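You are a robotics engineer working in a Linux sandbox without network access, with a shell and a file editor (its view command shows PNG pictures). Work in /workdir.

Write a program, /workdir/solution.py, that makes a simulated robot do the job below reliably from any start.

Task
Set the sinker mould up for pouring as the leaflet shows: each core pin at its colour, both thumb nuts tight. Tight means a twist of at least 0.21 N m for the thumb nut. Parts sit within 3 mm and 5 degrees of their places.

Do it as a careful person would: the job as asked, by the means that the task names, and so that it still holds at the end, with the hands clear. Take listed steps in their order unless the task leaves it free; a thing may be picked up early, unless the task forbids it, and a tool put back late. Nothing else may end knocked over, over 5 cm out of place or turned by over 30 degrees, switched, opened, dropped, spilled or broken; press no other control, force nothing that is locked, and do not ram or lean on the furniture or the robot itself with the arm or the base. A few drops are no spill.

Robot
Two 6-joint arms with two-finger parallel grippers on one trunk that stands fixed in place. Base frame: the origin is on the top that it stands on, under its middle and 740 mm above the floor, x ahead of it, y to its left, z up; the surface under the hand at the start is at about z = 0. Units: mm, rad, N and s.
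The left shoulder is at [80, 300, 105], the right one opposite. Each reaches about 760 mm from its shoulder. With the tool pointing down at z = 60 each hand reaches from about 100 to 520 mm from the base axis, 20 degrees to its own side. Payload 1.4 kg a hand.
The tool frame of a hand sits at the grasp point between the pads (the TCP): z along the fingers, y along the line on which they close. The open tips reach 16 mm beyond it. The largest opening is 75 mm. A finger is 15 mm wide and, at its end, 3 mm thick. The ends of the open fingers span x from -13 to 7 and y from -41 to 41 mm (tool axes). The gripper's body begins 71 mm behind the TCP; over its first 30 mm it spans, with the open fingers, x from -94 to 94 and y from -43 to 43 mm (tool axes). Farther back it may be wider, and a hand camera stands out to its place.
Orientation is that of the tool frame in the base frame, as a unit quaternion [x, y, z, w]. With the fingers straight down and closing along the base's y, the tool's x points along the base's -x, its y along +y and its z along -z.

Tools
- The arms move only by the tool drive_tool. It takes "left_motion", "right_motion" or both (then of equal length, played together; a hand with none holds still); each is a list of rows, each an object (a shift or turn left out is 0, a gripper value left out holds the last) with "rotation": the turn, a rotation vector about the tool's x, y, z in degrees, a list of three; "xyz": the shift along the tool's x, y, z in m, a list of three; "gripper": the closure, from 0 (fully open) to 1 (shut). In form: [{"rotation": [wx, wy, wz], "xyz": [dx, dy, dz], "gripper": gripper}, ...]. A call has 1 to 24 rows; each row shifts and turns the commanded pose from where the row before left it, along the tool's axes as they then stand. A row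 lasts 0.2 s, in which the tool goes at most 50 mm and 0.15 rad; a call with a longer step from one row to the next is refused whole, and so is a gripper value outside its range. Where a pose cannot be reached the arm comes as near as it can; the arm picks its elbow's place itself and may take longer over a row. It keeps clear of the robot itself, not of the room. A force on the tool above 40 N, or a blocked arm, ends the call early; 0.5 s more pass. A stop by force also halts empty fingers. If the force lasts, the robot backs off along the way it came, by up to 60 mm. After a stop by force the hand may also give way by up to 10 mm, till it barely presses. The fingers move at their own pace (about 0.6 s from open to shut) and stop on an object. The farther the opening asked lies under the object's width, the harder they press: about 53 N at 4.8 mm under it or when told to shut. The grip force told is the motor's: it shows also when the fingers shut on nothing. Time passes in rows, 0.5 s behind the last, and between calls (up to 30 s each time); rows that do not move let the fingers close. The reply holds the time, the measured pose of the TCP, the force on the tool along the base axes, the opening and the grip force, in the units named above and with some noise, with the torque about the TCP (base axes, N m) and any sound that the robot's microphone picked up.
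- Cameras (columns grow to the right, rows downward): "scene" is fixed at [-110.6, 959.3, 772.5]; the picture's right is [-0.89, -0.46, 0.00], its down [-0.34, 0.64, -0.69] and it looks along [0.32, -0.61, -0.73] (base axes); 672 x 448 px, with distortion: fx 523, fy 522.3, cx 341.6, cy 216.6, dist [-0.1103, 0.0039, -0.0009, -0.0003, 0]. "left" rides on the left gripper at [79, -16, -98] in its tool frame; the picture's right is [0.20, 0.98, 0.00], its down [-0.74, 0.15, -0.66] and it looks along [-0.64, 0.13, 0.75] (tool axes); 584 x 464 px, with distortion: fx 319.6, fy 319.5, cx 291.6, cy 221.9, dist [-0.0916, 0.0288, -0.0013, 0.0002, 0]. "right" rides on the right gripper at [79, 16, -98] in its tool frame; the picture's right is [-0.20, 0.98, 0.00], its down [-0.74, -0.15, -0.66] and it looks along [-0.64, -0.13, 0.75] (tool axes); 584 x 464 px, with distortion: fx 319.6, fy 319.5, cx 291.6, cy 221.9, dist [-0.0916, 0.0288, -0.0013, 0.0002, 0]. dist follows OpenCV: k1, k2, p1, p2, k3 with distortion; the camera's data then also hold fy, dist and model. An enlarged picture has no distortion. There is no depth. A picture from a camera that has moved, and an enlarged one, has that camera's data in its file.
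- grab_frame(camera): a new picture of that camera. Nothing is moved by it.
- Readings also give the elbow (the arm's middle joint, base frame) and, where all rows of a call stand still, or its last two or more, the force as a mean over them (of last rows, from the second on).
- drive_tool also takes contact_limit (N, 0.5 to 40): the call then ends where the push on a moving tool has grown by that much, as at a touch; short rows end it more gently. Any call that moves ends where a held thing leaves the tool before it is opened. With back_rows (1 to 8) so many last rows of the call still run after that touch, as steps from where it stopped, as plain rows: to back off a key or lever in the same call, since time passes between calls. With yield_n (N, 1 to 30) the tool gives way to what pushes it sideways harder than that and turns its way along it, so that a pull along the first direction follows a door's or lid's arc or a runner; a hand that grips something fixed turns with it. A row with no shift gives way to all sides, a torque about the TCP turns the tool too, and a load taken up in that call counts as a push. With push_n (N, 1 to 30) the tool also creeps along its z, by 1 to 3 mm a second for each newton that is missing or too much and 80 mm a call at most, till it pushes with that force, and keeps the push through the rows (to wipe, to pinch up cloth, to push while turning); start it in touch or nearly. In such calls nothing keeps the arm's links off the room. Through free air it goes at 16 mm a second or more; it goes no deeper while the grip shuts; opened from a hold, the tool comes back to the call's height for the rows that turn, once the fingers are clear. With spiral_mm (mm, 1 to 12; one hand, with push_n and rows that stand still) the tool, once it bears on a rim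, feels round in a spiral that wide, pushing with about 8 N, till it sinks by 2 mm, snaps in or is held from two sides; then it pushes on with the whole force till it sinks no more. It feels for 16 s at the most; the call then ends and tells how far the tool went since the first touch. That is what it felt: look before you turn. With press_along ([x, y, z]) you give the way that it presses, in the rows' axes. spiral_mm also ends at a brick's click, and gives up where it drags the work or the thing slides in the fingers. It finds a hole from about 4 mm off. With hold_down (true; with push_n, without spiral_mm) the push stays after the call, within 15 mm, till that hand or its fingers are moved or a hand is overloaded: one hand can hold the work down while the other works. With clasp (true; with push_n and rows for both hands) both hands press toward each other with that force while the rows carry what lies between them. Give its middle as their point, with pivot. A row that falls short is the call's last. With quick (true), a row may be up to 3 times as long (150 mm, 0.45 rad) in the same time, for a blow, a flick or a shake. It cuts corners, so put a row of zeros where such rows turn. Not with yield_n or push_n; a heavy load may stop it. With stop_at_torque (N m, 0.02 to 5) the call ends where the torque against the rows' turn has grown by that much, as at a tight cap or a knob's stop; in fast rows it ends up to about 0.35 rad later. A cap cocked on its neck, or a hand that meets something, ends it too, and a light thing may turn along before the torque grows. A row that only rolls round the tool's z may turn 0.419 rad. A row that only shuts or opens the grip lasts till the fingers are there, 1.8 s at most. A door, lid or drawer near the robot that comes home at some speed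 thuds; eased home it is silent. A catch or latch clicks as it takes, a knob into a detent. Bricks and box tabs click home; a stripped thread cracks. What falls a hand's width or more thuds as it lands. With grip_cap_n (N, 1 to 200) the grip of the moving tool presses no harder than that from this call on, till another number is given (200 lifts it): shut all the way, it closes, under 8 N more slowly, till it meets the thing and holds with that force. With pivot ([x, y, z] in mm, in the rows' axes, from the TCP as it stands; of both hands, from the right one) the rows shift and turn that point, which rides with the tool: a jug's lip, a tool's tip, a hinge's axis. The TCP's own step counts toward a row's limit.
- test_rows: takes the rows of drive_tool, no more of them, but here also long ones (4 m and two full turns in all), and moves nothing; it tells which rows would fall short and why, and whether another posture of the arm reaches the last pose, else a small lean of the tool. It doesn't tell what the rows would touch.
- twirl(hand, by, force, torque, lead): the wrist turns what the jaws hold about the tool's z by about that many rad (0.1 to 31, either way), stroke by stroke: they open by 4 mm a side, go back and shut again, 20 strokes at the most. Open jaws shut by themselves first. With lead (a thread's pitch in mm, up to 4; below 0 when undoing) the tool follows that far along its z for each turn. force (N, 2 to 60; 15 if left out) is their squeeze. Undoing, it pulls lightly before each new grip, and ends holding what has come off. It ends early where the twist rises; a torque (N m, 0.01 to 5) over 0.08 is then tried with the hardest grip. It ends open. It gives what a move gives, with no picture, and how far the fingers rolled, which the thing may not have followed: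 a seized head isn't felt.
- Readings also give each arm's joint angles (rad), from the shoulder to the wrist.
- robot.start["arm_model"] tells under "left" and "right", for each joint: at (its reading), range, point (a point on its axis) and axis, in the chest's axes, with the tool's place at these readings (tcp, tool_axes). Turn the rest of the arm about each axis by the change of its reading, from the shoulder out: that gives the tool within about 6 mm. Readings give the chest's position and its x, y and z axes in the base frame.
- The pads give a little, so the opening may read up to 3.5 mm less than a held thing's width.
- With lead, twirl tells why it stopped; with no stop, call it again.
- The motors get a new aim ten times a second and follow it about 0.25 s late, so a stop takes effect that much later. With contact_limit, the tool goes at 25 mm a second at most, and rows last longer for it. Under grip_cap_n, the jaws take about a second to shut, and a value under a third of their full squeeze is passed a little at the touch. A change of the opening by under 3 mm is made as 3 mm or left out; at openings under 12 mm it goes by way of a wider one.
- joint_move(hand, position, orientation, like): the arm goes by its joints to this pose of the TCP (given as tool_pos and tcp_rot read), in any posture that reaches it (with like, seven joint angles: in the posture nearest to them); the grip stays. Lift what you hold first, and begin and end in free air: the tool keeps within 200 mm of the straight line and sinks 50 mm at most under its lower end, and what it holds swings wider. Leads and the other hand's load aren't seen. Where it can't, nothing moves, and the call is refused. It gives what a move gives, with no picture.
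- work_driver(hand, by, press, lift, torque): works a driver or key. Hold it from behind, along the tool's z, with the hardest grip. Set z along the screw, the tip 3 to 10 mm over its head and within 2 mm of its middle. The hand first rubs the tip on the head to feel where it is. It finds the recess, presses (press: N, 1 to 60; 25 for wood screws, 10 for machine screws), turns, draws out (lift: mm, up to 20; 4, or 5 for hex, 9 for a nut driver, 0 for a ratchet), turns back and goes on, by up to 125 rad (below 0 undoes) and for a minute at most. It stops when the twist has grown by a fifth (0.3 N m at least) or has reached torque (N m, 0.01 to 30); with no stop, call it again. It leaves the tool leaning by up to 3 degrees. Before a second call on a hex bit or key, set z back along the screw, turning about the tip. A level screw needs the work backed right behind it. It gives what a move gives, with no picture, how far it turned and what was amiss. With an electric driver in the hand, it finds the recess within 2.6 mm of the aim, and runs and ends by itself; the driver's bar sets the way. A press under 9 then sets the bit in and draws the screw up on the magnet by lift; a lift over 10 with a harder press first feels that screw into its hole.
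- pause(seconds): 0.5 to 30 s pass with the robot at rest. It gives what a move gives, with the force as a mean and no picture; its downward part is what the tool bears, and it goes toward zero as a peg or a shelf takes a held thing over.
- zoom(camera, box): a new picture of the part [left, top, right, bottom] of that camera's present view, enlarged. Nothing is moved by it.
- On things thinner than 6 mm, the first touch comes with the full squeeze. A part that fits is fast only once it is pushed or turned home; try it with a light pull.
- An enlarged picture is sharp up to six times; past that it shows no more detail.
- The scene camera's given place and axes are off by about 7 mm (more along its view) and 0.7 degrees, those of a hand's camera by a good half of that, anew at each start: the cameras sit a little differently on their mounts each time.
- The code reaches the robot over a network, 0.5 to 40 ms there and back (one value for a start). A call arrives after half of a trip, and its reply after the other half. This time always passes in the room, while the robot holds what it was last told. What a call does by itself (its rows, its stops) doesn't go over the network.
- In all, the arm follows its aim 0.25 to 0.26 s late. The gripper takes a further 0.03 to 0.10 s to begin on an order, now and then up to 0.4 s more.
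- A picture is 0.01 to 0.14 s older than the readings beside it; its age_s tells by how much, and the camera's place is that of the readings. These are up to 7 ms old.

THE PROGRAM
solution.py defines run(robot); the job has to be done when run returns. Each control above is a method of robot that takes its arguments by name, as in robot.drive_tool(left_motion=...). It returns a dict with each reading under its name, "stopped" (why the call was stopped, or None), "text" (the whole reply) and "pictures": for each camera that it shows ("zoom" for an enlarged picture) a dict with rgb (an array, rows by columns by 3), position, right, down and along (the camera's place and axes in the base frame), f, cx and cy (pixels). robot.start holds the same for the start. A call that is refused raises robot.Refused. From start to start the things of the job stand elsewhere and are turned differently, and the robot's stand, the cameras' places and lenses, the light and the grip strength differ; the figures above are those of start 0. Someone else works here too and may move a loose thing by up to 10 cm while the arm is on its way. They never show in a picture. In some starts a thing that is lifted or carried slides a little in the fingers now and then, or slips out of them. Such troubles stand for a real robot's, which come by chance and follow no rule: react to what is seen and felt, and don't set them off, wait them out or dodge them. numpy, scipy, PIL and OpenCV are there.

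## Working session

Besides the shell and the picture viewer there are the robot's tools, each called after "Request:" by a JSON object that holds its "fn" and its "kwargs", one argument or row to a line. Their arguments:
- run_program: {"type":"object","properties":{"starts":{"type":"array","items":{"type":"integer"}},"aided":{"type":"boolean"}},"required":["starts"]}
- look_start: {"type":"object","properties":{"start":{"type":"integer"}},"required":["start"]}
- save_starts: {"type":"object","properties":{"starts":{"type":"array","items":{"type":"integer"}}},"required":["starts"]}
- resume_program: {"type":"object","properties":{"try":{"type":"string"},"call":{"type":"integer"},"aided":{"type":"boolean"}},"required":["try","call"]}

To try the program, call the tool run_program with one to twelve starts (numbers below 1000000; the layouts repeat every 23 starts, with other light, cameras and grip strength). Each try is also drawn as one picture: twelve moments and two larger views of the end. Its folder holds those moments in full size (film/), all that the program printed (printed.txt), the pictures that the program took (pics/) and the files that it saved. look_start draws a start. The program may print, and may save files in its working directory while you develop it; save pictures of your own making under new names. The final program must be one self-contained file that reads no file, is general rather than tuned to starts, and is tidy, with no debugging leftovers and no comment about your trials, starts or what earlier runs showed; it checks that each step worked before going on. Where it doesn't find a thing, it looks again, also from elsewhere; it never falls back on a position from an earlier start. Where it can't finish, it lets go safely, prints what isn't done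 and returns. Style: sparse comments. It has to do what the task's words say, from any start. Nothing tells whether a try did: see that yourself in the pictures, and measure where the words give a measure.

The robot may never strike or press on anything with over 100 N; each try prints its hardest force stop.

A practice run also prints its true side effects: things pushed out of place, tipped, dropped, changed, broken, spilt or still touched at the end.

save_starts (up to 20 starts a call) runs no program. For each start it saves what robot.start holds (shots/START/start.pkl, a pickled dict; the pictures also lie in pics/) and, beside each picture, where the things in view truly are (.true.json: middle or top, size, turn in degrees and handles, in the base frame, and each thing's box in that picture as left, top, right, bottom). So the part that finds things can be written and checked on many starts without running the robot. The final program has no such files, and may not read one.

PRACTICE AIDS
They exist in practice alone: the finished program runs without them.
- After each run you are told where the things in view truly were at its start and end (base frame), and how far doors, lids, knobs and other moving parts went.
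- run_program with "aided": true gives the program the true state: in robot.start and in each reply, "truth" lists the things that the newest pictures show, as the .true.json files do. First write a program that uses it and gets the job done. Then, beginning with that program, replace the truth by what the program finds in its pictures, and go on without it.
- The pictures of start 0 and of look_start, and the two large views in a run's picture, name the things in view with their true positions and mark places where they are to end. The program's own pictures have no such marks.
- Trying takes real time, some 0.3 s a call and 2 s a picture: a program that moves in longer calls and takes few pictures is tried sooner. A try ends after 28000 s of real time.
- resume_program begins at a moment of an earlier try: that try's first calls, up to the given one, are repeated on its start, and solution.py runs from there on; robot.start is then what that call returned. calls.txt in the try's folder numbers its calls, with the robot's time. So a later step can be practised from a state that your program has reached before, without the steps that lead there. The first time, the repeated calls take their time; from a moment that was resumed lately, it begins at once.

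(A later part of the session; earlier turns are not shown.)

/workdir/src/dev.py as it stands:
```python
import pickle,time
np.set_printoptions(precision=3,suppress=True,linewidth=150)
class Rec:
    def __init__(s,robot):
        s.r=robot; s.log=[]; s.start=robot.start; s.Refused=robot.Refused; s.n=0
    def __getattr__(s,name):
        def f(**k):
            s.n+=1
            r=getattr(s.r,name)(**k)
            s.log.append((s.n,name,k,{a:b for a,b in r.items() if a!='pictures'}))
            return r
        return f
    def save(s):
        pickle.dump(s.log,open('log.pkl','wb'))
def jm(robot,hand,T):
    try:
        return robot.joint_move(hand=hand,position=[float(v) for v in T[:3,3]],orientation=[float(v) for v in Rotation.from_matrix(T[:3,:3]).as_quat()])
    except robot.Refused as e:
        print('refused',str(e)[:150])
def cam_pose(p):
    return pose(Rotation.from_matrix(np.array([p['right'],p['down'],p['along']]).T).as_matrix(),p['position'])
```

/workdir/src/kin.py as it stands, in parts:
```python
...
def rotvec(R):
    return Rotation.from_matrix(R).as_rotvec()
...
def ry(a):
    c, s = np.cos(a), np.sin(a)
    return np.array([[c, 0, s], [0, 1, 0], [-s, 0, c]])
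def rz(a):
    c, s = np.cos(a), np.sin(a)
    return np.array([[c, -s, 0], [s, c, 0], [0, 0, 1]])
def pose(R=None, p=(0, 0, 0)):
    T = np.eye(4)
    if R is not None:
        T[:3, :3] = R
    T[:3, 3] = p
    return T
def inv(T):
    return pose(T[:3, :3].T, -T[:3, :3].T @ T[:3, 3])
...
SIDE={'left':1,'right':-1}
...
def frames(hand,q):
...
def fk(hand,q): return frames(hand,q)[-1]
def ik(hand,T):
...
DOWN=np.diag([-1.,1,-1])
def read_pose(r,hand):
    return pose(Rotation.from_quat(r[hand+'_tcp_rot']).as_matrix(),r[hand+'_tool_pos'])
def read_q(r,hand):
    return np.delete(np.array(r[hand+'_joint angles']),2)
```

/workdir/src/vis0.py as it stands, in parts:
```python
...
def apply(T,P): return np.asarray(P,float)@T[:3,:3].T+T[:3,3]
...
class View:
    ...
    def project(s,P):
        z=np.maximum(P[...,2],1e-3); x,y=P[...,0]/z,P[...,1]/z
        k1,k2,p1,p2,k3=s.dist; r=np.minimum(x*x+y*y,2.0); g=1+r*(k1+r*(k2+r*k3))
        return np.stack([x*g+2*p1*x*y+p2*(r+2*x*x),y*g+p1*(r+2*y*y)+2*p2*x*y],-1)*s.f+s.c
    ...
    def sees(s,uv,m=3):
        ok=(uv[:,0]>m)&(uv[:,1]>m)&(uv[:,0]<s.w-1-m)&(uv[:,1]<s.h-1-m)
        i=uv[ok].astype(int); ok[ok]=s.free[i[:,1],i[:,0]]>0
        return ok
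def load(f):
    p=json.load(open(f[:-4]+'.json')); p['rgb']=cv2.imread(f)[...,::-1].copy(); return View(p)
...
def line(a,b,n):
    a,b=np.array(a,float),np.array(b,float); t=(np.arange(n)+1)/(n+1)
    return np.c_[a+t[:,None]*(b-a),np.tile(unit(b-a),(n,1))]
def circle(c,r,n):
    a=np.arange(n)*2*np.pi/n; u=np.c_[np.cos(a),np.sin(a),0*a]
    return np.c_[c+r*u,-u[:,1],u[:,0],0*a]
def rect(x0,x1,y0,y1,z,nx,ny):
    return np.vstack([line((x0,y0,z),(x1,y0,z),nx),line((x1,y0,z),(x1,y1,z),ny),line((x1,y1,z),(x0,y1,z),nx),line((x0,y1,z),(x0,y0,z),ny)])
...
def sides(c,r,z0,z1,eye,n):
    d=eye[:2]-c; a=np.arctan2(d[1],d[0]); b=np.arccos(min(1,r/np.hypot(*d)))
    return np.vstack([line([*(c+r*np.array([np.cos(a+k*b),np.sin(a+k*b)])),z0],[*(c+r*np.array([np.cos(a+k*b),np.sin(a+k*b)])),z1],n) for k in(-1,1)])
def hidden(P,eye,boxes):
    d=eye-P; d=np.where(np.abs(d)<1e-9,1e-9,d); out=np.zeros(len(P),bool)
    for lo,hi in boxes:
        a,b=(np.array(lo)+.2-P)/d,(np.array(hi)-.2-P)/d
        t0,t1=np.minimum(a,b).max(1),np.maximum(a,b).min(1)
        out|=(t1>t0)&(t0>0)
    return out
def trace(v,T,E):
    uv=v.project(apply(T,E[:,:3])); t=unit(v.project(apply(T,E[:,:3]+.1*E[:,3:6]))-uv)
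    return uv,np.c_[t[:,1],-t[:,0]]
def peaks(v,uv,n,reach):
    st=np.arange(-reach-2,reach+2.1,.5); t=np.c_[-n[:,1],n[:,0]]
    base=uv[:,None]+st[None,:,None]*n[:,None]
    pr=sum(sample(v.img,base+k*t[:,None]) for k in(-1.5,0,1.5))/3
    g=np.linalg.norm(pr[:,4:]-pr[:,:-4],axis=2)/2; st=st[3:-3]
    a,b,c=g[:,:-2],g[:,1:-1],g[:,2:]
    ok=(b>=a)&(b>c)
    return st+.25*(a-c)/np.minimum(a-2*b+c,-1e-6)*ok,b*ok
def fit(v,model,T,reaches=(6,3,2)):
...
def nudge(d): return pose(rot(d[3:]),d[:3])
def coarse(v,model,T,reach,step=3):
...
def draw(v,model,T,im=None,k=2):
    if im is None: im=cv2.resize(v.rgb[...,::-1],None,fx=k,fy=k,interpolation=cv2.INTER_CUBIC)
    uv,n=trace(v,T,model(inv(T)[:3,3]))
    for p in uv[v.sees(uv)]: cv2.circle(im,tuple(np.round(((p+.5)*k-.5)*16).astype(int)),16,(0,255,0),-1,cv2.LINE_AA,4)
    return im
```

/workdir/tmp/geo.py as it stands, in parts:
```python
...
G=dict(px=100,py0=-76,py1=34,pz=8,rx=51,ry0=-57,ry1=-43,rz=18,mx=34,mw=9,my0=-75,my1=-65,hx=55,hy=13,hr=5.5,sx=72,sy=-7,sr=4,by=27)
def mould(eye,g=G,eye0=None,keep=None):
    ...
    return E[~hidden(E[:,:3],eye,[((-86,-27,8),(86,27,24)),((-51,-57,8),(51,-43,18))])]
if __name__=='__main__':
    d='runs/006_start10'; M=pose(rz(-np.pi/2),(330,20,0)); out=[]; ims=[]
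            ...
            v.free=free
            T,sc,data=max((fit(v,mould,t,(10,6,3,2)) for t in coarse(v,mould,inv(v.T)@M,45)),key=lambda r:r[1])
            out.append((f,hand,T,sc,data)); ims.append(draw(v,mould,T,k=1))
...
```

View /workdir/tmp/m.png

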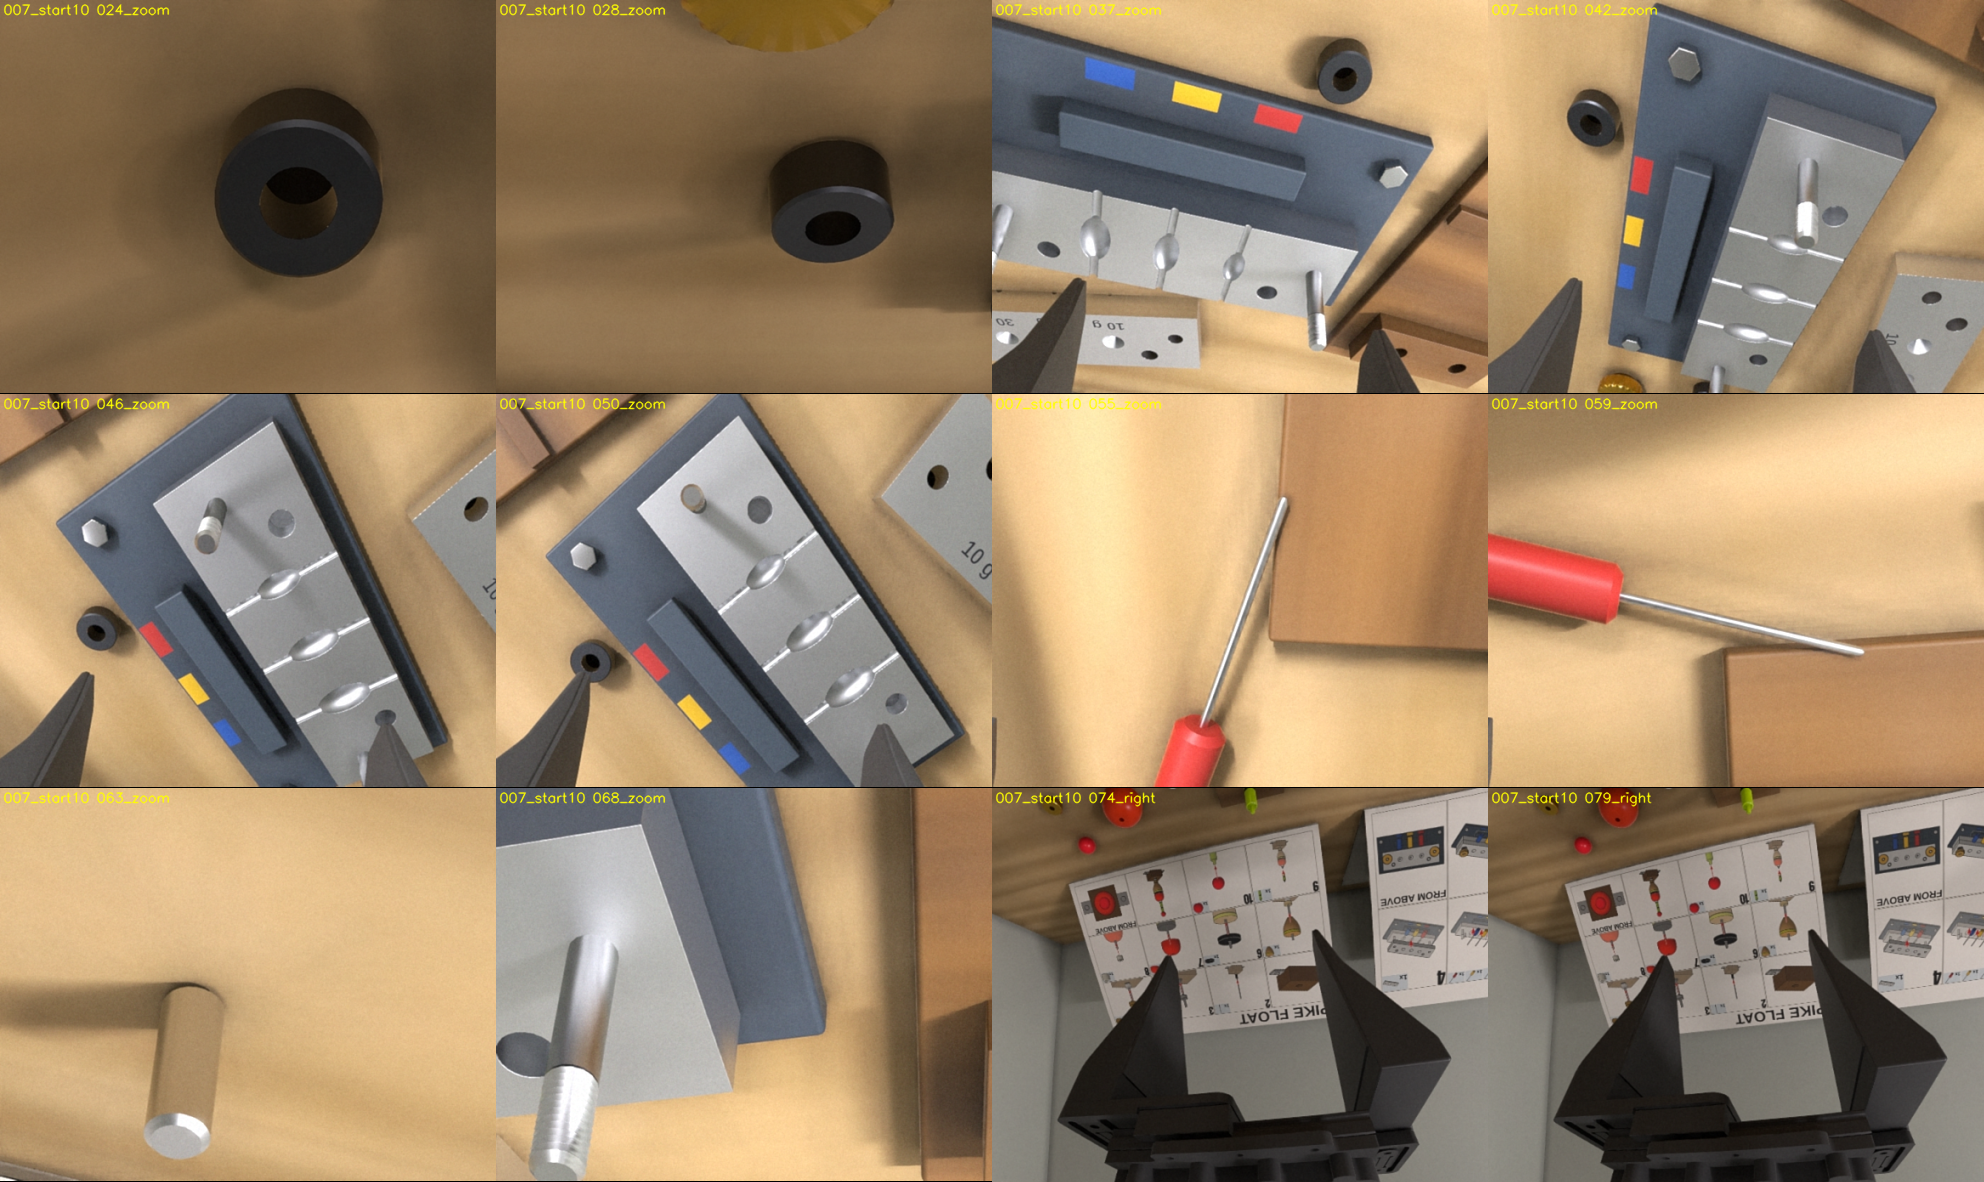

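```bash
cd /workdir; cat > tmp/geo2.py <<'E'
import sys; sys.path.insert(0,'tmp')
from geo import *
import scipy.sparse as sp
d='runs/007_start10'; M=pose(rz(-np.pi/2),(330,20,0))
fs=sorted(glob.glob(f'{d}/pics/*_zoom.png')); print([f[-12:-9] for f in fs])
fs=fs[:2]+[f'{d}/pics/{n}_zoom.png' for n in('037','042','046','050')]+['runs/006_start10/pics/001_zoom.png','runs/004_start3/pics/010_zoom.png']
V=[load(f) for f in fs]; Ts=[]
for f,v in zip(fs,V):
    if 'start3' in f: M=pose(rz(-np.pi/2),(352,20,0))
    T,sc,data=max((fit(v,mould,t,(14,10,6,3)) for t in coarse(v,mould,inv(v.T)@M,70,4)),key=lambda r:r[1]); Ts.append(T)
old=pickle.load(open('tmp/geo.pkl','rb'))
keys=list(G)
for it in range(6):
    D=[]
    for i,v in enumerate(V):
        E=mould(inv(Ts[i])[:3,3]); uv,n=trace(v,Ts[i],E); ok=v.sees(uv); E,uv,n=E[ok],uv[ok],n[ok]
        reach=[8,6,4,3,3,2][it]
        off,g=peaks(v,uv,n,reach); W=g*np.exp(-.5*(off/reach*1.5)**2); k=W.argmax(1); j=np.arange(len(k)); w=g[j,k]**2/(g[j,k]**2+25)
        D.append((E[:,6].astype(int),uv+n*off[j,k][:,None],n,np.sqrt(w),inv(Ts[i])[:3,3]))
    def res(x):
        g=dict(zip(keys,x)); r=[]
        for i,(idx,q,n,w,eye) in enumerate(D):
            E=mould(eye,g,eye,idx); r.append(w*((V[i].project(apply(Ts[i]@nudge(x[len(keys)+6*i:][:6]),E[:,:3]))-q)*n).sum(1))
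        return np.concatenate(r)
    s=least_squares(res,np.r_[[G[k] for k in keys],np.zeros(6*len(V))],loss='cauchy',f_scale=[2,1,.7,.5,.3,.3][it],x_scale='jac',max_nfev=15)
    G.update(zip(keys,s.x)); Ts=[Ts[i]@nudge(s.x[len(keys)+6*i:][:6]) for i in range(len(V))]
    print(np.median(np.abs(s.fun)),{k:round(float(v),2) for k,v in G.items()})
ims=[cv2.resize(draw(v,mould,T,k=1),(584,464)) for v,T in zip(V,Ts)]
cv2.imwrite('tmp/m.png',np.vstack([np.hstack(ims[i:i+3]) for i in(0,3)]))
pickle.dump((fs,Ts),open('tmp/geo2.pkl','wb'))
E
time python3 tmp/geo2.py
```

```text
['006', '011', '015', '019', '024', '028', '037', '042', '046', '050', '055', '059', '063', '068', '075', '080', '084', '089']
0.9743226834367151 {'px': 100.0, 'py0': -76.0, 'py1': 34.0, 'pz': 8.0, 'rx': 51.0, 'ry0': -57.0, 'ry1': -43.0, 'rz': 18.0, 'mx': 34.0, 'mw': 9.0, 'my0': -75.0, 'my1': -65.0, 'hx': 55.0, 'hy': 13.0, 'hr': 5.5, 'sx': 72.0, 'sy': -7.0, 'sr': 4.0, 'by': 27.0}
0.34900348608436177 {'px': 99.55, 'py0': -74.47, 'py1': 34.97, 'pz': 6.03, 'rx': 49.74, 'ry0': -55.83, 'ry1': -40.26, 'rz': 16.52, 'mx': 33.08, 'mw': 9.06, 'my0': -73.34, 'my1': -65.14, 'hx': 54.06, 'hy': 12.99, 'hr': 5.12, 'sx': 71.99, 'sy': -6.08, 'sr': 3.72, 'by': 27.09}
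0.2610847080548618 {'px': 99.59, 'py0': -74.4, 'py1': 35.06, 'pz': 5.82, 'rx': 49.72, 'ry0': -55.77, 'ry1': -40.19, 'rz': 16.4, 'mx': 33.05, 'mw': 9.05, 'my0': -73.14, 'my1': -65.04, 'hx': 54.02, 'hy': 12.98, 'hr': 5.15, 'sx': 71.93, 'sy': -6.0, 'sr': 3.84, 'by': 27.06}
0.22133283897622058 {'px': 99.63, 'py0': -74.43, 'py1': 34.97, 'pz': 5.78, 'rx': 49.74, 'ry0': -55.82, 'ry1': -40.22, 'rz': 16.49, 'mx': 33.04, 'mw': 9.06, 'my0': -73.15, 'my1': -65.05, 'hx': 54.01, 'hy': 12.97, 'hr': 5.16, 'sx': 71.91, 'sy': -5.99, 'sr': 3.87, 'by': 27.06}
0.18620547517068914 {'px': 99.68, 'py0': -74.53, 'py1': 34.93, 'pz': 5.66, 'rx': 49.73, 'ry0': -55.89, 'ry1': -40.27, 'rz': 16.58, 'mx': 33.03, 'mw': 9.07, 'my0': -73.21, 'my1': -65.11, 'hx': 53.98, 'hy': 12.98, 'hr': 5.15, 'sx': 71.91, 'sy': -6.0, 'sr': 3.9, 'by': 27.07}
0.16427483333230786 {'px': 99.68, 'py0': -74.56, 'py1': 34.88, 'pz': 5.5, 'rx': 49.77, 'ry0': -55.92, 'ry1': -40.26, 'rz': 16.6, 'mx': 33.04, 'mw': 9.08, 'my0': -73.27, 'my1': -65.18, 'hx': 53.98, 'hy': 12.98, 'hr': 5.15, 'sx': 71.92, 'sy': -6.02, 'sr': 3.9, 'by': 27.06}
real	0m32.575s
user	0m40.167s
sys	0m0.283s
```

View /workdir/tmp/m.png

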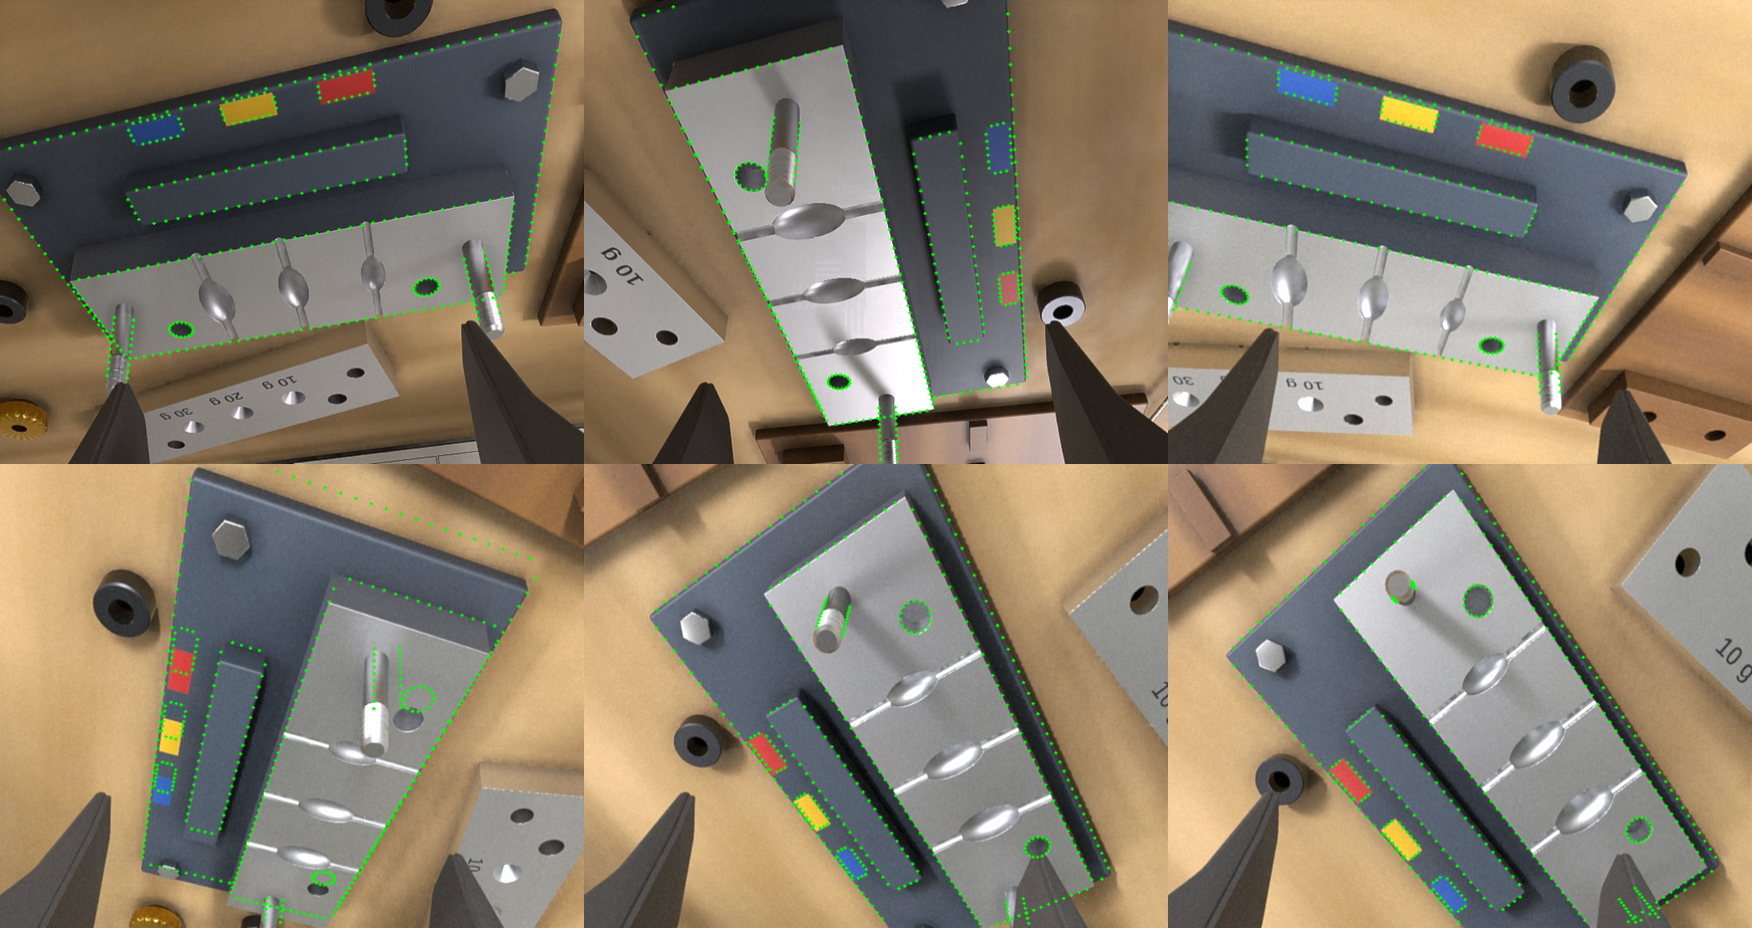

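```bash
cd /workdir; python3 - <<'E'
s=open('tmp/geo.py').read()
a=s.index('G=dict'); b=s.index("if __name__")
s=s[:a]+'''G=dict(px=100,py0=-75,py1=35,pz=7.6,pb=0.4,rx=49.7,ry0=-55.8,ry1=-40.2,rz=19,mx=33,mw=9,my0=-74,my1=-65,mz=8.1,hx=54,hy=13,hr=5.15,sx=72,sy=-6,sr=4,by=27,st=70,gx=33,gw=1.7,bx=88,bY=-60,bz=12,br=6.5)
def mould(eye,g=G,eye0=None,keep=None):
    e0=eye if eye0 is None else eye0
    P=rect(-g['px'],g['px'],g['py0'],g['py1'],g['pz'],40,22); Q=rect(-100,100,-75,35,0,40,22)
    P[(e0[0]-Q[:,0])*Q[:,4]-(e0[1]-Q[:,1])*Q[:,3]>0,2]=g['pb']
    E=[P,rect(-86,86,-g['by'],g['by'],26,40,14),rect(-g['rx'],g['rx'],g['ry0'],g['ry1'],g['rz'],20,4)]
    for k in(-1,0,1):
        E.append(rect(k*g['mx']-g['mw'],k*g['mx']+g['mw'],g['my0'],g['my1'],g['mz'],6,3))
        for a in(-1,1):
            for b in(-1,1): E.append(line((k*g['gx']+a*g['gw'],b*16,26),(k*g['gx']+a*g['gw'],b*27,26),3))
    for k in(-1,1):
        E.append(circle(np.array([k*g['hx'],g['hy'],26]),g['hr'],16)); E.append(sides(np.array([k*g['sx'],g['sy']]),g['sr'],28,66,e0,10))
        C=circle(np.array([k*g['sx'],g['sy'],g['st']]),g['sr'],16); C0=circle(np.array([k*72,-6,70]),4,16)
        E.append(C[(e0[0]-C0[:,0])*C0[:,4]-(e0[1]-C0[:,1])*C0[:,3]<0])
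        E.append(circle(np.array([k*g['bx'],g['bY'],g['bz']]),g['br'],12))
    E=np.vstack(E); E=np.c_[E,np.arange(len(E))]
    if keep is not None: return E[keep]
    return E[~hidden(E[:,:3],eye,[((-86,-27,8),(86,27,26)),((-49,-55,8),(49,-41,18))])]
'''+s[b:]
open('tmp/geo.py','w').write(s)
s=open('tmp/geo2.py').read()
s=s.replace("('037','042','046','050')","('037','046','050')").replace("    print(np.median","    if it>3: print(np.median").replace("x_scale='jac',","x_scale=np.r_[np.ones(len(keys)),np.tile([1,1,1,.01,.01,.01],len(V))],")
open('tmp/geo2.py','w').write(s)
E
time python3 tmp/geo2.py
```

```text
['006', '011', '015', '019', '024', '028', '037', '042', '046', '050', '055', '059', '063', '068', '075', '080', '084', '089']
0.11873910308215949 {'px': 99.81, 'py0': -74.78, 'py1': 35.05, 'pz': 7.08, 'pb': 1.07, 'rx': 49.79, 'ry0': -55.92, 'ry1': -40.33, 'rz': 18.61, 'mx': 32.98, 'mw': 9.07, 'my0': -73.42, 'my1': -65.33, 'mz': 8.35, 'hx': 53.99, 'hy': 12.99, 'hr': 5.15, 'sx': 71.91, 'sy': -5.97, 'sr': 3.89, 'by': 27.07, 'st': 67.93, 'gx': 32.7, 'gw': 1.84, 'bx': 87.92, 'bY': -59.93, 'bz': 12.82, 'br': 5.25}
0.11828726296472689 {'px': 99.81, 'py0': -74.78, 'py1': 34.97, 'pz': 7.11, 'pb': 1.07, 'rx': 49.77, 'ry0': -55.94, 'ry1': -40.34, 'rz': 18.63, 'mx': 32.98, 'mw': 9.07, 'my0': -73.42, 'my1': -65.33, 'mz': 8.35, 'hx': 53.99, 'hy': 12.99, 'hr': 5.15, 'sx': 71.9, 'sy': -5.97, 'sr': 3.89, 'by': 27.07, 'st': 67.92, 'gx': 32.69, 'gw': 1.85, 'bx': 87.91, 'bY': -59.92, 'bz': 12.82, 'br': 5.25}
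real	0m43.245s
user	0m49.825s
sys	0m0.200s
```

```bash
cd /workdir
sed -i "s/^G=dict.*/G=dict(px=99.8,py0=-74.8,py1=34.9,pz=7.1,pb=1.07,rx=49.8,ry0=-55.9,ry1=-40.3,rz=18.7,mx=33,mw=9.05,my0=-73.45,my1=-65.35,mz=8.35,hx=54,hy=13,hr=5.15,sx=72,sy=-6,sr=3.9,by=27.05,st=68,gx=33,gw=1.8,bx=88,bY=-60,bz=12.8,br=5.25)/" tmp/geo.py; sed -i 's/coarse(v,mould,inv(v.T)@M,45)/coarse(v,mould,inv(v.T)@M,54)/' tmp/geo.py; python3 tmp/geo.py; cat > tmp/kerr.py <<'E'
import sys; sys.path.insert(0,'tmp')
from geo import *
out=pickle.load(open('tmp/geo.pkl','rb')); log=pickle.load(open('runs/006_start10/log.pkl','rb'))
reads=[log[i-1][3] for i,l in enumerate(log) if l[1]=='grab_frame']
D=[]
for (f,hand,T,sc,_),r in zip(out,reads):
    if sc>.6: D.append((hand,read_q(r,hand),read_pose(r,hand),load(f).T,T,sc))
pickle.dump(D,open('tmp/kerr.pkl','wb'))
for h in SIDE:
    X=np.array([np.r_[(inv(d[2])@d[3])[:3,3],np.degrees(rotvec((inv(d[2])@d[3])[:3,:3]))] for d in D if d[0]==h]); print(h,len(X),X.mean(0),X.std(0))
M=pose(rz(-np.pi/2),(330,20,0))
for d in D[::3]:
    hand,q,Tr,C,T,sc=d; X=inv(Tr)@C; Tt=M@inv(T)@inv(X); E=inv(Tr)@Tt
    print(hand[0],q,'tool',E[:3,3].round(1),np.degrees(rotvec(E[:3,:3])).round(1),'base',(Tt-Tr)[:3,3].round(1),np.degrees(Tr[:3,:3]@rotvec(E[:3,:3])).round(1))
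E
python3 tmp/kerr.py
```

```text
[0.76 0.73 0.78 0.78 0.73 0.52 0.68 0.74 0.76 0.75 0.7  0.78 0.75 0.75 0.75 0.76 0.78 0.74 0.76 0.72 0.73 0.72 0.75 0.76 0.74 0.69 0.69 0.69 0.76
 0.78 0.73 0.75 0.75 0.7  0.75 0.78 0.75 0.75 0.71 0.73 0.74 0.77 0.74 0.75 0.77 0.75 0.78 0.78 0.75 0.77 0.8  0.8  0.77 0.76 0.77 0.78 0.76 0.8
 0.76 0.79 0.77 0.79 0.75 0.75 0.75 0.73 0.79 0.75 0.74 0.78 0.8  0.8  0.76 0.73 0.75 0.76 0.83 0.79 0.8  0.77]
left 39 [ 78.92 -16.94 -98.91 -34.35 -27.96  74.72] [1.21 1.03 0.44 0.06 0.05 0.05]
right 40 [ 78.19  15.98 -96.78 -29.49 -36.23  96.83] [0.49 0.51 0.24 0.05 0.06 0.05]
l [1.16 0.15 1.59 1.22 1.99 1.86] tool [-12.4  15.3  10.3] [-2.8 -1.9 -2.4] base [ 3.4 19.7 -9.6] [1.9 0.5 3.7]
l [1.12 0.47 1.28 1.43 2.01 0.51] tool [13.7 16.7  9.5] [-2.4  2.3 -2.9] base [ 1.2 23.2 -4.5] [ 2.  -0.3  3.9]
l [ 1.16 -0.01  1.92  0.88  1.93 -0.68] tool [29.6 -4.3  3.7] [ 1.2  3.3 -2.5] base [ 4.4 28.9 -7.2] [2.  1.1 3.7]
l [0.65 0.17 1.42 1.37 1.26 0.38] tool [ 9.2 17.4 -3.2] [-2.   2.3 -4.7] base [-3.6 19.2 -3.7] [2.9 3.2 3.7]
l [0.63 0.27 1.48 1.27 1.32 0.98] tool [-2.6 16.7 -1.3] [-3.1  0.6 -4.5] base [-3.  16.4 -3. ] [2.9 2.7 3.8]
l [0.83 0.24 1.61 1.19 1.66 1.52] tool [-11.7  14.4   5.8] [-3.3 -1.  -3.8] base [ 0.6 18.4 -6.3] [2.6 1.4 4.2]
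l [0.79 0.13 1.55 1.2  1.45 0.63] tool [ 6.9 19.8 -0.3] [-3.   2.  -4.1] base [-3.2 20.  -5.4] [2.9 2.5 3.9]
l [0.53 0.17 1.77 1.   1.18 0.82] tool [-0.7 16.9 -4.2] [-2.7  1.1 -4.8] base [-3.4 16.9 -3.1] [2.5 3.6 3.5]
l [0.47 0.54 1.33 1.41 1.14 1.66] tool [-12.8   1.9  -3.7] [-2.  -1.1 -5. ] base [ 2.9 13.  -1.4] [3.1 2.9 3.5]
l [0.45 0.   1.89 0.93 1.07 1.05] tool [-4.9 13.4 -4.9] [-2.8  0.4 -5. ] base [-2.5 14.4 -3.8] [2.  4.2 3.3]
l [0.57 0.35 1.54 1.17 1.22 0.84] tool [-1.  16.3 -3.2] [-2.8  0.9 -4.8] base [-3.1 16.2 -2. ] [3.  3.  3.6]
l [1.03 0.42 1.3  1.38 1.88 1.36] tool [-4.8 18.7  9.9] [-3.4 -0.3 -3. ] base [ 0.9 20.3 -7.5] [2.4 0.4 3.9]
l [0.58 0.2  1.47 1.35 1.26 0.86] tool [-0.5 16.1 -2.8] [-2.9  0.9 -4.6] base [-3.6 15.9 -2.1] [2.9 2.9 3.7]
r [1.08 0.   1.74 1.1  1.82 1.96] tool [7.4 5.1 0.8] [ 0.  -3.2  0.5] base [-0.4  9.   0.4] [-2.1 -1.8 -1.7]
r [ 0.45  0.36  1.44  1.35  1.06 -0.12] tool [1.6 6.3 2.7] [3.2 1.4 1.3] base [-5.   4.9  0.6] [-3.7 -0.1 -0.7]
r [ 1.27  0.15  1.78  0.94  2.08 -0.44] tool [-1.7 -2.1 -4.1] [2.4 2.1 0.2] base [-0.5  1.5  4.6] [-1.5 -2.5 -1.4]
r [ 0.91 -0.26  2.18  0.75  1.51 -1.83] tool [ 3.3 -1.4  0.4] [-1.7  2.3  1. ] base [ 3.6 -0.   0.6] [-2.  -0.9 -2. ]
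r [ 1.37  0.16  1.79  1.03  2.13 -0.55] tool [-1.2 -4.5 -4.8] [2.3 2.4 0.2] base [0.6 2.2 6.2] [-1.2 -2.8 -1.2]
r [0.73 0.36 1.49 1.19 1.45 0.91] tool [5.5 7.1 0.5] [ 3.  -1.8  0.8] base [-4.2  7.9  0.8] [-3.3 -1.1 -1. ]
r [ 1.01 -0.3   2.13  0.83  1.69 -1.86] tool [ 1.9 -3.  -0.7] [-1.6  2.2  0.4] base [2.1 1.7 2.3] [-1.8 -1.3 -1.7]
r [ 0.66  0.35  1.4   1.26  1.28 -0.05] tool [0.8 5.7 0.3] [3.3 1.3 1.2] base [-4.4  3.6  1.2] [-3.5 -0.8 -1.2]
r [ 1.    0.17  1.54  1.17  1.7  -1.07] tool [-0.4 -2.1 -3.7] [0.6 3.1 0.7] base [0.7 0.8 4.1] [-2.2 -1.9 -1.6]
r [ 0.85 -0.41  2.48  0.35  1.59  1.72] tool [7.3 1.  4.3] [ 1.1 -2.6  0.6] base [-2.3  8.  -1.9] [-2.1 -0.1 -2.1]
r [0.49 0.55 1.35 1.26 1.   0.84] tool [4.8 5.5 4.7] [ 3.1 -1.7  1.6] base [-3.3  8.  -0.1] [-3.9  0.  -0.7]
r [0.5  0.53 1.22 1.44 0.97 0.15] tool [3.1 6.1 4.5] [ 3.7 -0.   1.3] base [-5.7  5.9  0.1] [-3.8 -0.8 -0.6]
r [0.6  0.54 1.21 1.38 1.23 1.23] tool [6.5 5.9 3. ] [ 2.2 -2.7  1.3] base [-2.1  9.  -0.1] [-3.6 -0.6 -0.9]
r [ 1.12  0.15  1.62  1.12  1.88 -0.49] tool [-1.9 -0.5 -4.1] [2.3 2.3 0.6] base [-1.1  1.6  4.1] [-1.9 -2.2 -1.6]
```

```bash
cd /workdir; cat > tmp/kerr2.py <<'E'
import sys; sys.path.insert(0,'tmp')
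from geo import *
D=pickle.load(open('tmp/kerr.pkl','rb'))
X0={}
for h in SIDE:
    d=[x for x in D if x[0]==h]
    A=np.vstack([np.c_[x[2][:3,:3],np.eye(3)] for x in d]); b=np.concatenate([x[3][:3,3]-x[2][:3,3] for x in d])
    s=np.linalg.lstsq(A,b,rcond=None)[0]; print(h,s,(A@s-b).std())
    X0[h]=pose(Rotation.from_matrix([(inv(x[2])@x[3])[:3,:3] for x in d]).mean().as_matrix(),s[:3])
def torques(h,q):
    F=frames(h,q); ms=[(1.5,apply(F[1],[0,0,132]),1),(1.0,apply(F[2],[-50,0,120]),2),(.45,apply(F[3],[0,0,55]),3),(.4,apply(F[4],[0,0,5]),4),(.8,apply(F[5],[10,0,80]),5)]
    ax=[None,F[1][:3,1],F[2][:3,1],F[3][:3,1],-SIDE[h]*F[4][:3,0],-SIDE[h]*F[5][:3,2]]
    return np.array([0]+[sum(np.cross(p-F[j][:3,3],[0,0,-9.81e-3*m])@ax[j] for m,p,k in ms if k>=j) for j in range(1,6)])
Q=[ik(x[0],pose(x[3][:3,:3]@X0[x[0]][:3,:3].T,x[2][:3,3])) for x in D]; TQ=[torques(x[0],q) for x,q in zip(D,Q)]
def run(use):
    def res(p,raw=False):
        M=pose(rz(-np.pi/2+p[2]),(330+p[0],20+p[1],0)); r=[]
        for x,q,t in zip(D,Q,TQ):
            h=x[0]; a=p[3:].reshape(2,-1)[int(h=='right')]
            B=pose(None,(60,300*SIDE[h],0))
            Tt=B@nudge(a[24:30])@inv(B)@fk(h,q+a[:6]+a[12:18]*t+a[18:24]*(q-[0,.44,1.32,1.4,1.57,0])+a[30:36]*np.tanh(t/.05))
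            Tm=M@inv(x[4])@inv(nudge(a[6:12])@X0[h]); E=inv(Tt)@Tm
            r.append(np.r_[E[:3,3],np.degrees(rotvec(E[:3,:3]))])
        r=np.array(r)
        if raw: return r
        return np.r_[(r/[.3,.3,.3,.15,.15,.15]).ravel(),p[3:]/np.tile(sig,2)]
    e=1e-6
    sig=np.r_[[.04]*6,[4]*3,[.01]*3,[.01 if 's' in use else e]*6,[.02 if 'g' in use else e]*6,[3 if 'b' in use else e]*3,[.01 if 'b' in use else e]*3,[.01 if 'l' in use else e]*6]
    s=least_squares(res,np.zeros(75),x_scale=np.r_[1,1,.01,np.tile(sig,2)],loss='soft_l1',max_nfev=12); r=res(s.x,True)
    print(use,'rms',r.std(0),'mad',np.median(np.abs(r),0)*1.48,s.x[:2],np.degrees(s.x[2]))
    for a in s.x[3:].reshape(2,-1): print('  off',np.degrees(a[:6]),'cam',a[6:9],np.degrees(a[9:12]),*(['sag',np.degrees(a[12:18])] if 's' in use else []),*(['gain',a[18:24]*100] if 'g' in use else []),*(['base',a[24:27],np.degrees(a[27:30])] if 'b' in use else []),*(['lash',np.degrees(a[30:36])] if 'l' in use else []))
for u in('','s','sg','sgbl'): run(u)
E
time python3 tmp/kerr2.py
```

```text
left [ 78.57 -16.34 -97.71  -0.93  -1.28   1.44] 0.14981626941731896
right [ 78.56  16.23 -97.89   0.94   0.15  -1.02] 0.16277067008485505
 rms [0.93 1.03 1.   0.24 0.25 0.19] mad [0.92 0.84 1.08 0.19 0.22 0.18] [-3.33 -5.8 ] 0.7606451236418611
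  off [-1.07  0.39  0.52  2.42  0.65  3.25] cam [ 5.07  0.4  -1.65] [-0.03 -0.19 -0.21]
  off [ 1.39  0.72 -0.44  0.88  3.02  1.36] cam [ 4.11  0.95 -3.2 ] [ 0.24 -0.03  0.07]
s rms [0.91 0.94 0.9  0.32 0.24 0.18] mad [0.85 0.96 0.96 0.21 0.28 0.17] [-1.64 -3.07] 0.954520172929886
  off [-1.53 -0.02  0.02  2.33  0.68  3.04] cam [ 5.19  0.64 -1.25] [-0.04 -0.11 -0.19] sag [-0.    0.03  0.1   0.47  0.14  0.05]
  off [ 1.4   2.07 -3.98  1.32  2.93  1.23] cam [ 4.25  1.35 -1.54] [0.32 0.07 0.06] sag [-0.   -0.08  0.39  0.75 -0.26 -0.  ]
sg rms [0.75 0.79 0.85 0.21 0.24 0.19] mad [0.8  0.94 0.8  0.19 0.23 0.19] [-2.46 -4.74] 0.7427876673572839
  off [-1.23  0.3  -1.07  2.36  0.67  3.14] cam [ 5.    0.64 -0.92] [-0.05 -0.13 -0.14] sag [-0.    0.    0.29  0.68 -0.03  0.12] gain [-0.07  0.16 -0.54  0.19 -0.24 -0.02]
  off [ 1.97  1.17 -2.36  0.93  2.98  1.34] cam [ 4.49  0.76 -4.33] [ 0.3  -0.03  0.08] sag [-0.    0.    0.25  0.25 -0.11 -0.21] gain [-1.12 -0.31  1.04  1.66  0.11 -0.02]
sgbl rms [0.61 0.67 0.37 0.16 0.15 0.12] mad [0.52 0.5  0.32 0.15 0.17 0.13] [-0.65 -0.8 ] 0.8488655860949494
  off [-1.54  0.03  0.19  2.19  0.09  2.88] cam [ 4.98  0.68 -1.27] [-0.07 -0.06 -0.19] sag [ 0.    0.03  0.1   0.15 -0.02  0.01] gain [-0.25 -0.02 -0.31 -0.22  0.04  0.  ] base [2.51 3.46 0.2 ] [ 0.42 -0.55  0.1 ] lash [-0.    0.    0.01  0.18  0.13  0.13]
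  off [ 1.47  0.3  -0.65  0.76  2.58  1.29] cam [ 4.31  0.66 -2.56] [0.23 0.02 0.07] sag [ 0.    0.01  0.02  0.   -0.03 -0.01] gain [-0.56 -0.08  0.95  0.35  0.07 -0.13] base [3.19 3.61 1.29] [-0.62 -0.17  0.09] lash [-0.    0.02 -0.04  0.12 -0.   -0.13]
real	0m38.984s
user	0m42.014s
sys	0m0.202s
```

```bash
cd /workdir
cat src/kin.py src/dev.py > solution.py; cat >> solution.py <<'E'
def run(robot):
    robot=Rec(robot); rng=np.random.default_rng(0); out=open('o.txt','w')
    cmd=pose(rz(-.5)@DOWN,(400,100,70))
    jm(robot,'left',pose(DOWN,(400,100,110)))
    def show(tag,r):
        T=read_pose(r,'left'); print(tag,r['clock'],(T-cmd)[:3,3].round(1),np.degrees(read_q(r,'left')-ik('left',cmd)).round(1),r['left_wrist_force'],r.get('left_mean force',''),r['stopped'] or '',file=out)
    show('jm',jm(robot,'left',cmd))
    def mv(d,n=1,tail=0,**k):
        nonlocal cmd
        rows=[{'xyz':list(cmd[:3,:3].T@np.array(d,float)/n/1000)}]*n+[{}]*tail
        cmd=pose(None,d)@cmd; r=robot.drive_tool(left_motion=rows,**k); show(f'{d} {n} {tail} {k or ""}',r); return r
    mv([0,0,0]); mv([0,0,0],8)
    for d,n,t in (([30,0,0],2,0),([0,0,0],1,0),([-30,0,0],2,0),([0,0,0],1,3),([0,0,-30],2,0),([0,0,30],2,0),([0,0,-30],6,0),([0,0,30],6,3),([0,-30,0],2,0),([0,30,0],2,3)): mv(d,n,t)
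    for i in range(4): mv([.7,0,0])
    for i in range(4): mv([-.7,0,0])
    for g in (.5,1):
        show('grip',robot.drive_tool(left_motion=[{'gripper':g}]))
    mv([0,0,-35],3)
    for i in range(8): mv([0,0,-4],1,2)
    mv([0,0,32],3)
    r=mv([0,0,-30],10,contact_limit=4); print(r['text'][:100],[k for k in r if 'left' not in k and 'right' not in k],file=out)
    mv([0,0,0],3); mv([0,0,20],3); mv([0,0,0],3)
    cmd=pose(rz(-.5)@DOWN,(400,100,35)); show('jm',jm(robot,'left',cmd))
    r=mv([0,0,0],10,push_n=6); print([(k,r[k]) for k in r if 'left_' not in k and 'right' not in k and k!='text'],file=out)
    mv([0,0,0],3); mv([0,0,20],3); mv([0,0,0],3)
    jm(robot,'left',pose(DOWN,(400,100,110)))
    jm(robot,'right',pose(ry(-0.6)@DOWN,(330,-300,270)))
    jm(robot,'right',pose(rz(1.1)@ry(-1.1)@DOWN,(200,-40,230)))
    for yaw,g in ((-.45,0),(-2.0,0),(1.1,0),(-2.0,1)):
        jm(robot,'left',pose(rz(yaw)@DOWN,(340,240,110)))
        robot.drive_tool(left_motion=[{'gripper':g}])
        robot.zoom(camera='right',box=[180,40,420,230])
        robot.zoom(camera='scene',box=[230,70,400,183])
    robot.save()
E
```

```text
(no output)
```

Request:
{"fn": "run_program", "kwargs": {
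  "starts": [10]
}}

```text
start 10: the program ran to its end; ended at 60 s after 62 calls; force stops 0; side effects: none; picture: runs/008_start10/film.png
truly, at the start (base frame, mm): steel dowel middle [487.0, 189.0, 14.0], turned -22.0 degrees; steel dowel middle [225.0, 296.0, 14.0], turned 11.0 degrees; red core pin middle [179.0, 135.0, 8.0], turned -22.0 degrees; yellow core pin middle [336.0, 321.0, 6.0], turned 0.0 degrees; blue core pin middle [210.0, 241.0, 14.0], turned 107.0 degrees; mould top middle [436.0, -42.0, 8.0], turned -77.0 degrees; steel spacer middle [240.0, 61.0, 5.0], turned -144.0 degrees; steel spacer middle [330.0, -125.0, 5.0], turned -82.0 degrees; thumb nut middle [270.0, -139.0, 8.0], turned 100.0 degrees; thumb nut middle [419.0, -172.0, 8.0], turned 18.0 degrees; lime antenna middle [432.0, -290.0, 38.0], turned -90.0 degrees; balsa belly middle [352.0, -290.0, 34.0], turned -90.0 degrees; peg board middle [354.0, -290.0, 17.0], turned -90.0 degrees; float stem middle [272.0, -290.0, 86.0], turned -90.0 degrees; white collar middle [417.0, -375.0, 5.0], turned -90.0 degrees; pin board middle [307.0, 190.0, 10.0], turned -96.0 degrees
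truly, at the end (base frame, mm): steel dowel middle [487.0, 189.0, 14.0], turned -22.0 degrees; steel dowel middle [225.0, 296.0, 14.0], turned 11.0 degrees; red core pin middle [179.0, 135.0, 8.0], turned -22.0 degrees; yellow core pin middle [336.0, 321.0, 6.0], turned 0.0 degrees; blue core pin middle [210.0, 241.0, 14.0], turned 107.0 degrees; mould top middle [436.0, -42.0, 8.0], turned -77.0 degrees; steel spacer middle [240.0, 61.0, 5.0], turned -144.0 degrees; steel spacer middle [330.0, -125.0, 5.0], turned -82.0 degrees; thumb nut middle [419.0, -172.0, 8.0], turned 18.0 degrees; pin board middle [307.0, 190.0, 10.0], turned -96.0 degrees; float stem middle [272.0, -290.0, 86.0], turned -90.0 degrees; sinker mould leaflet middle [627.0, 66.0, 133.0], turned -91.0 degrees; balsa belly middle [352.0, -290.0, 34.0], turned -90.0 degrees; peg board middle [354.0, -290.0, 17.0], turned -90.0 degrees; lime antenna middle [432.0, -290.0, 38.0], turned -90.0 degrees; white laundry tub middle [577.0, 570.0, 43.0], turned -90.0 degrees
```

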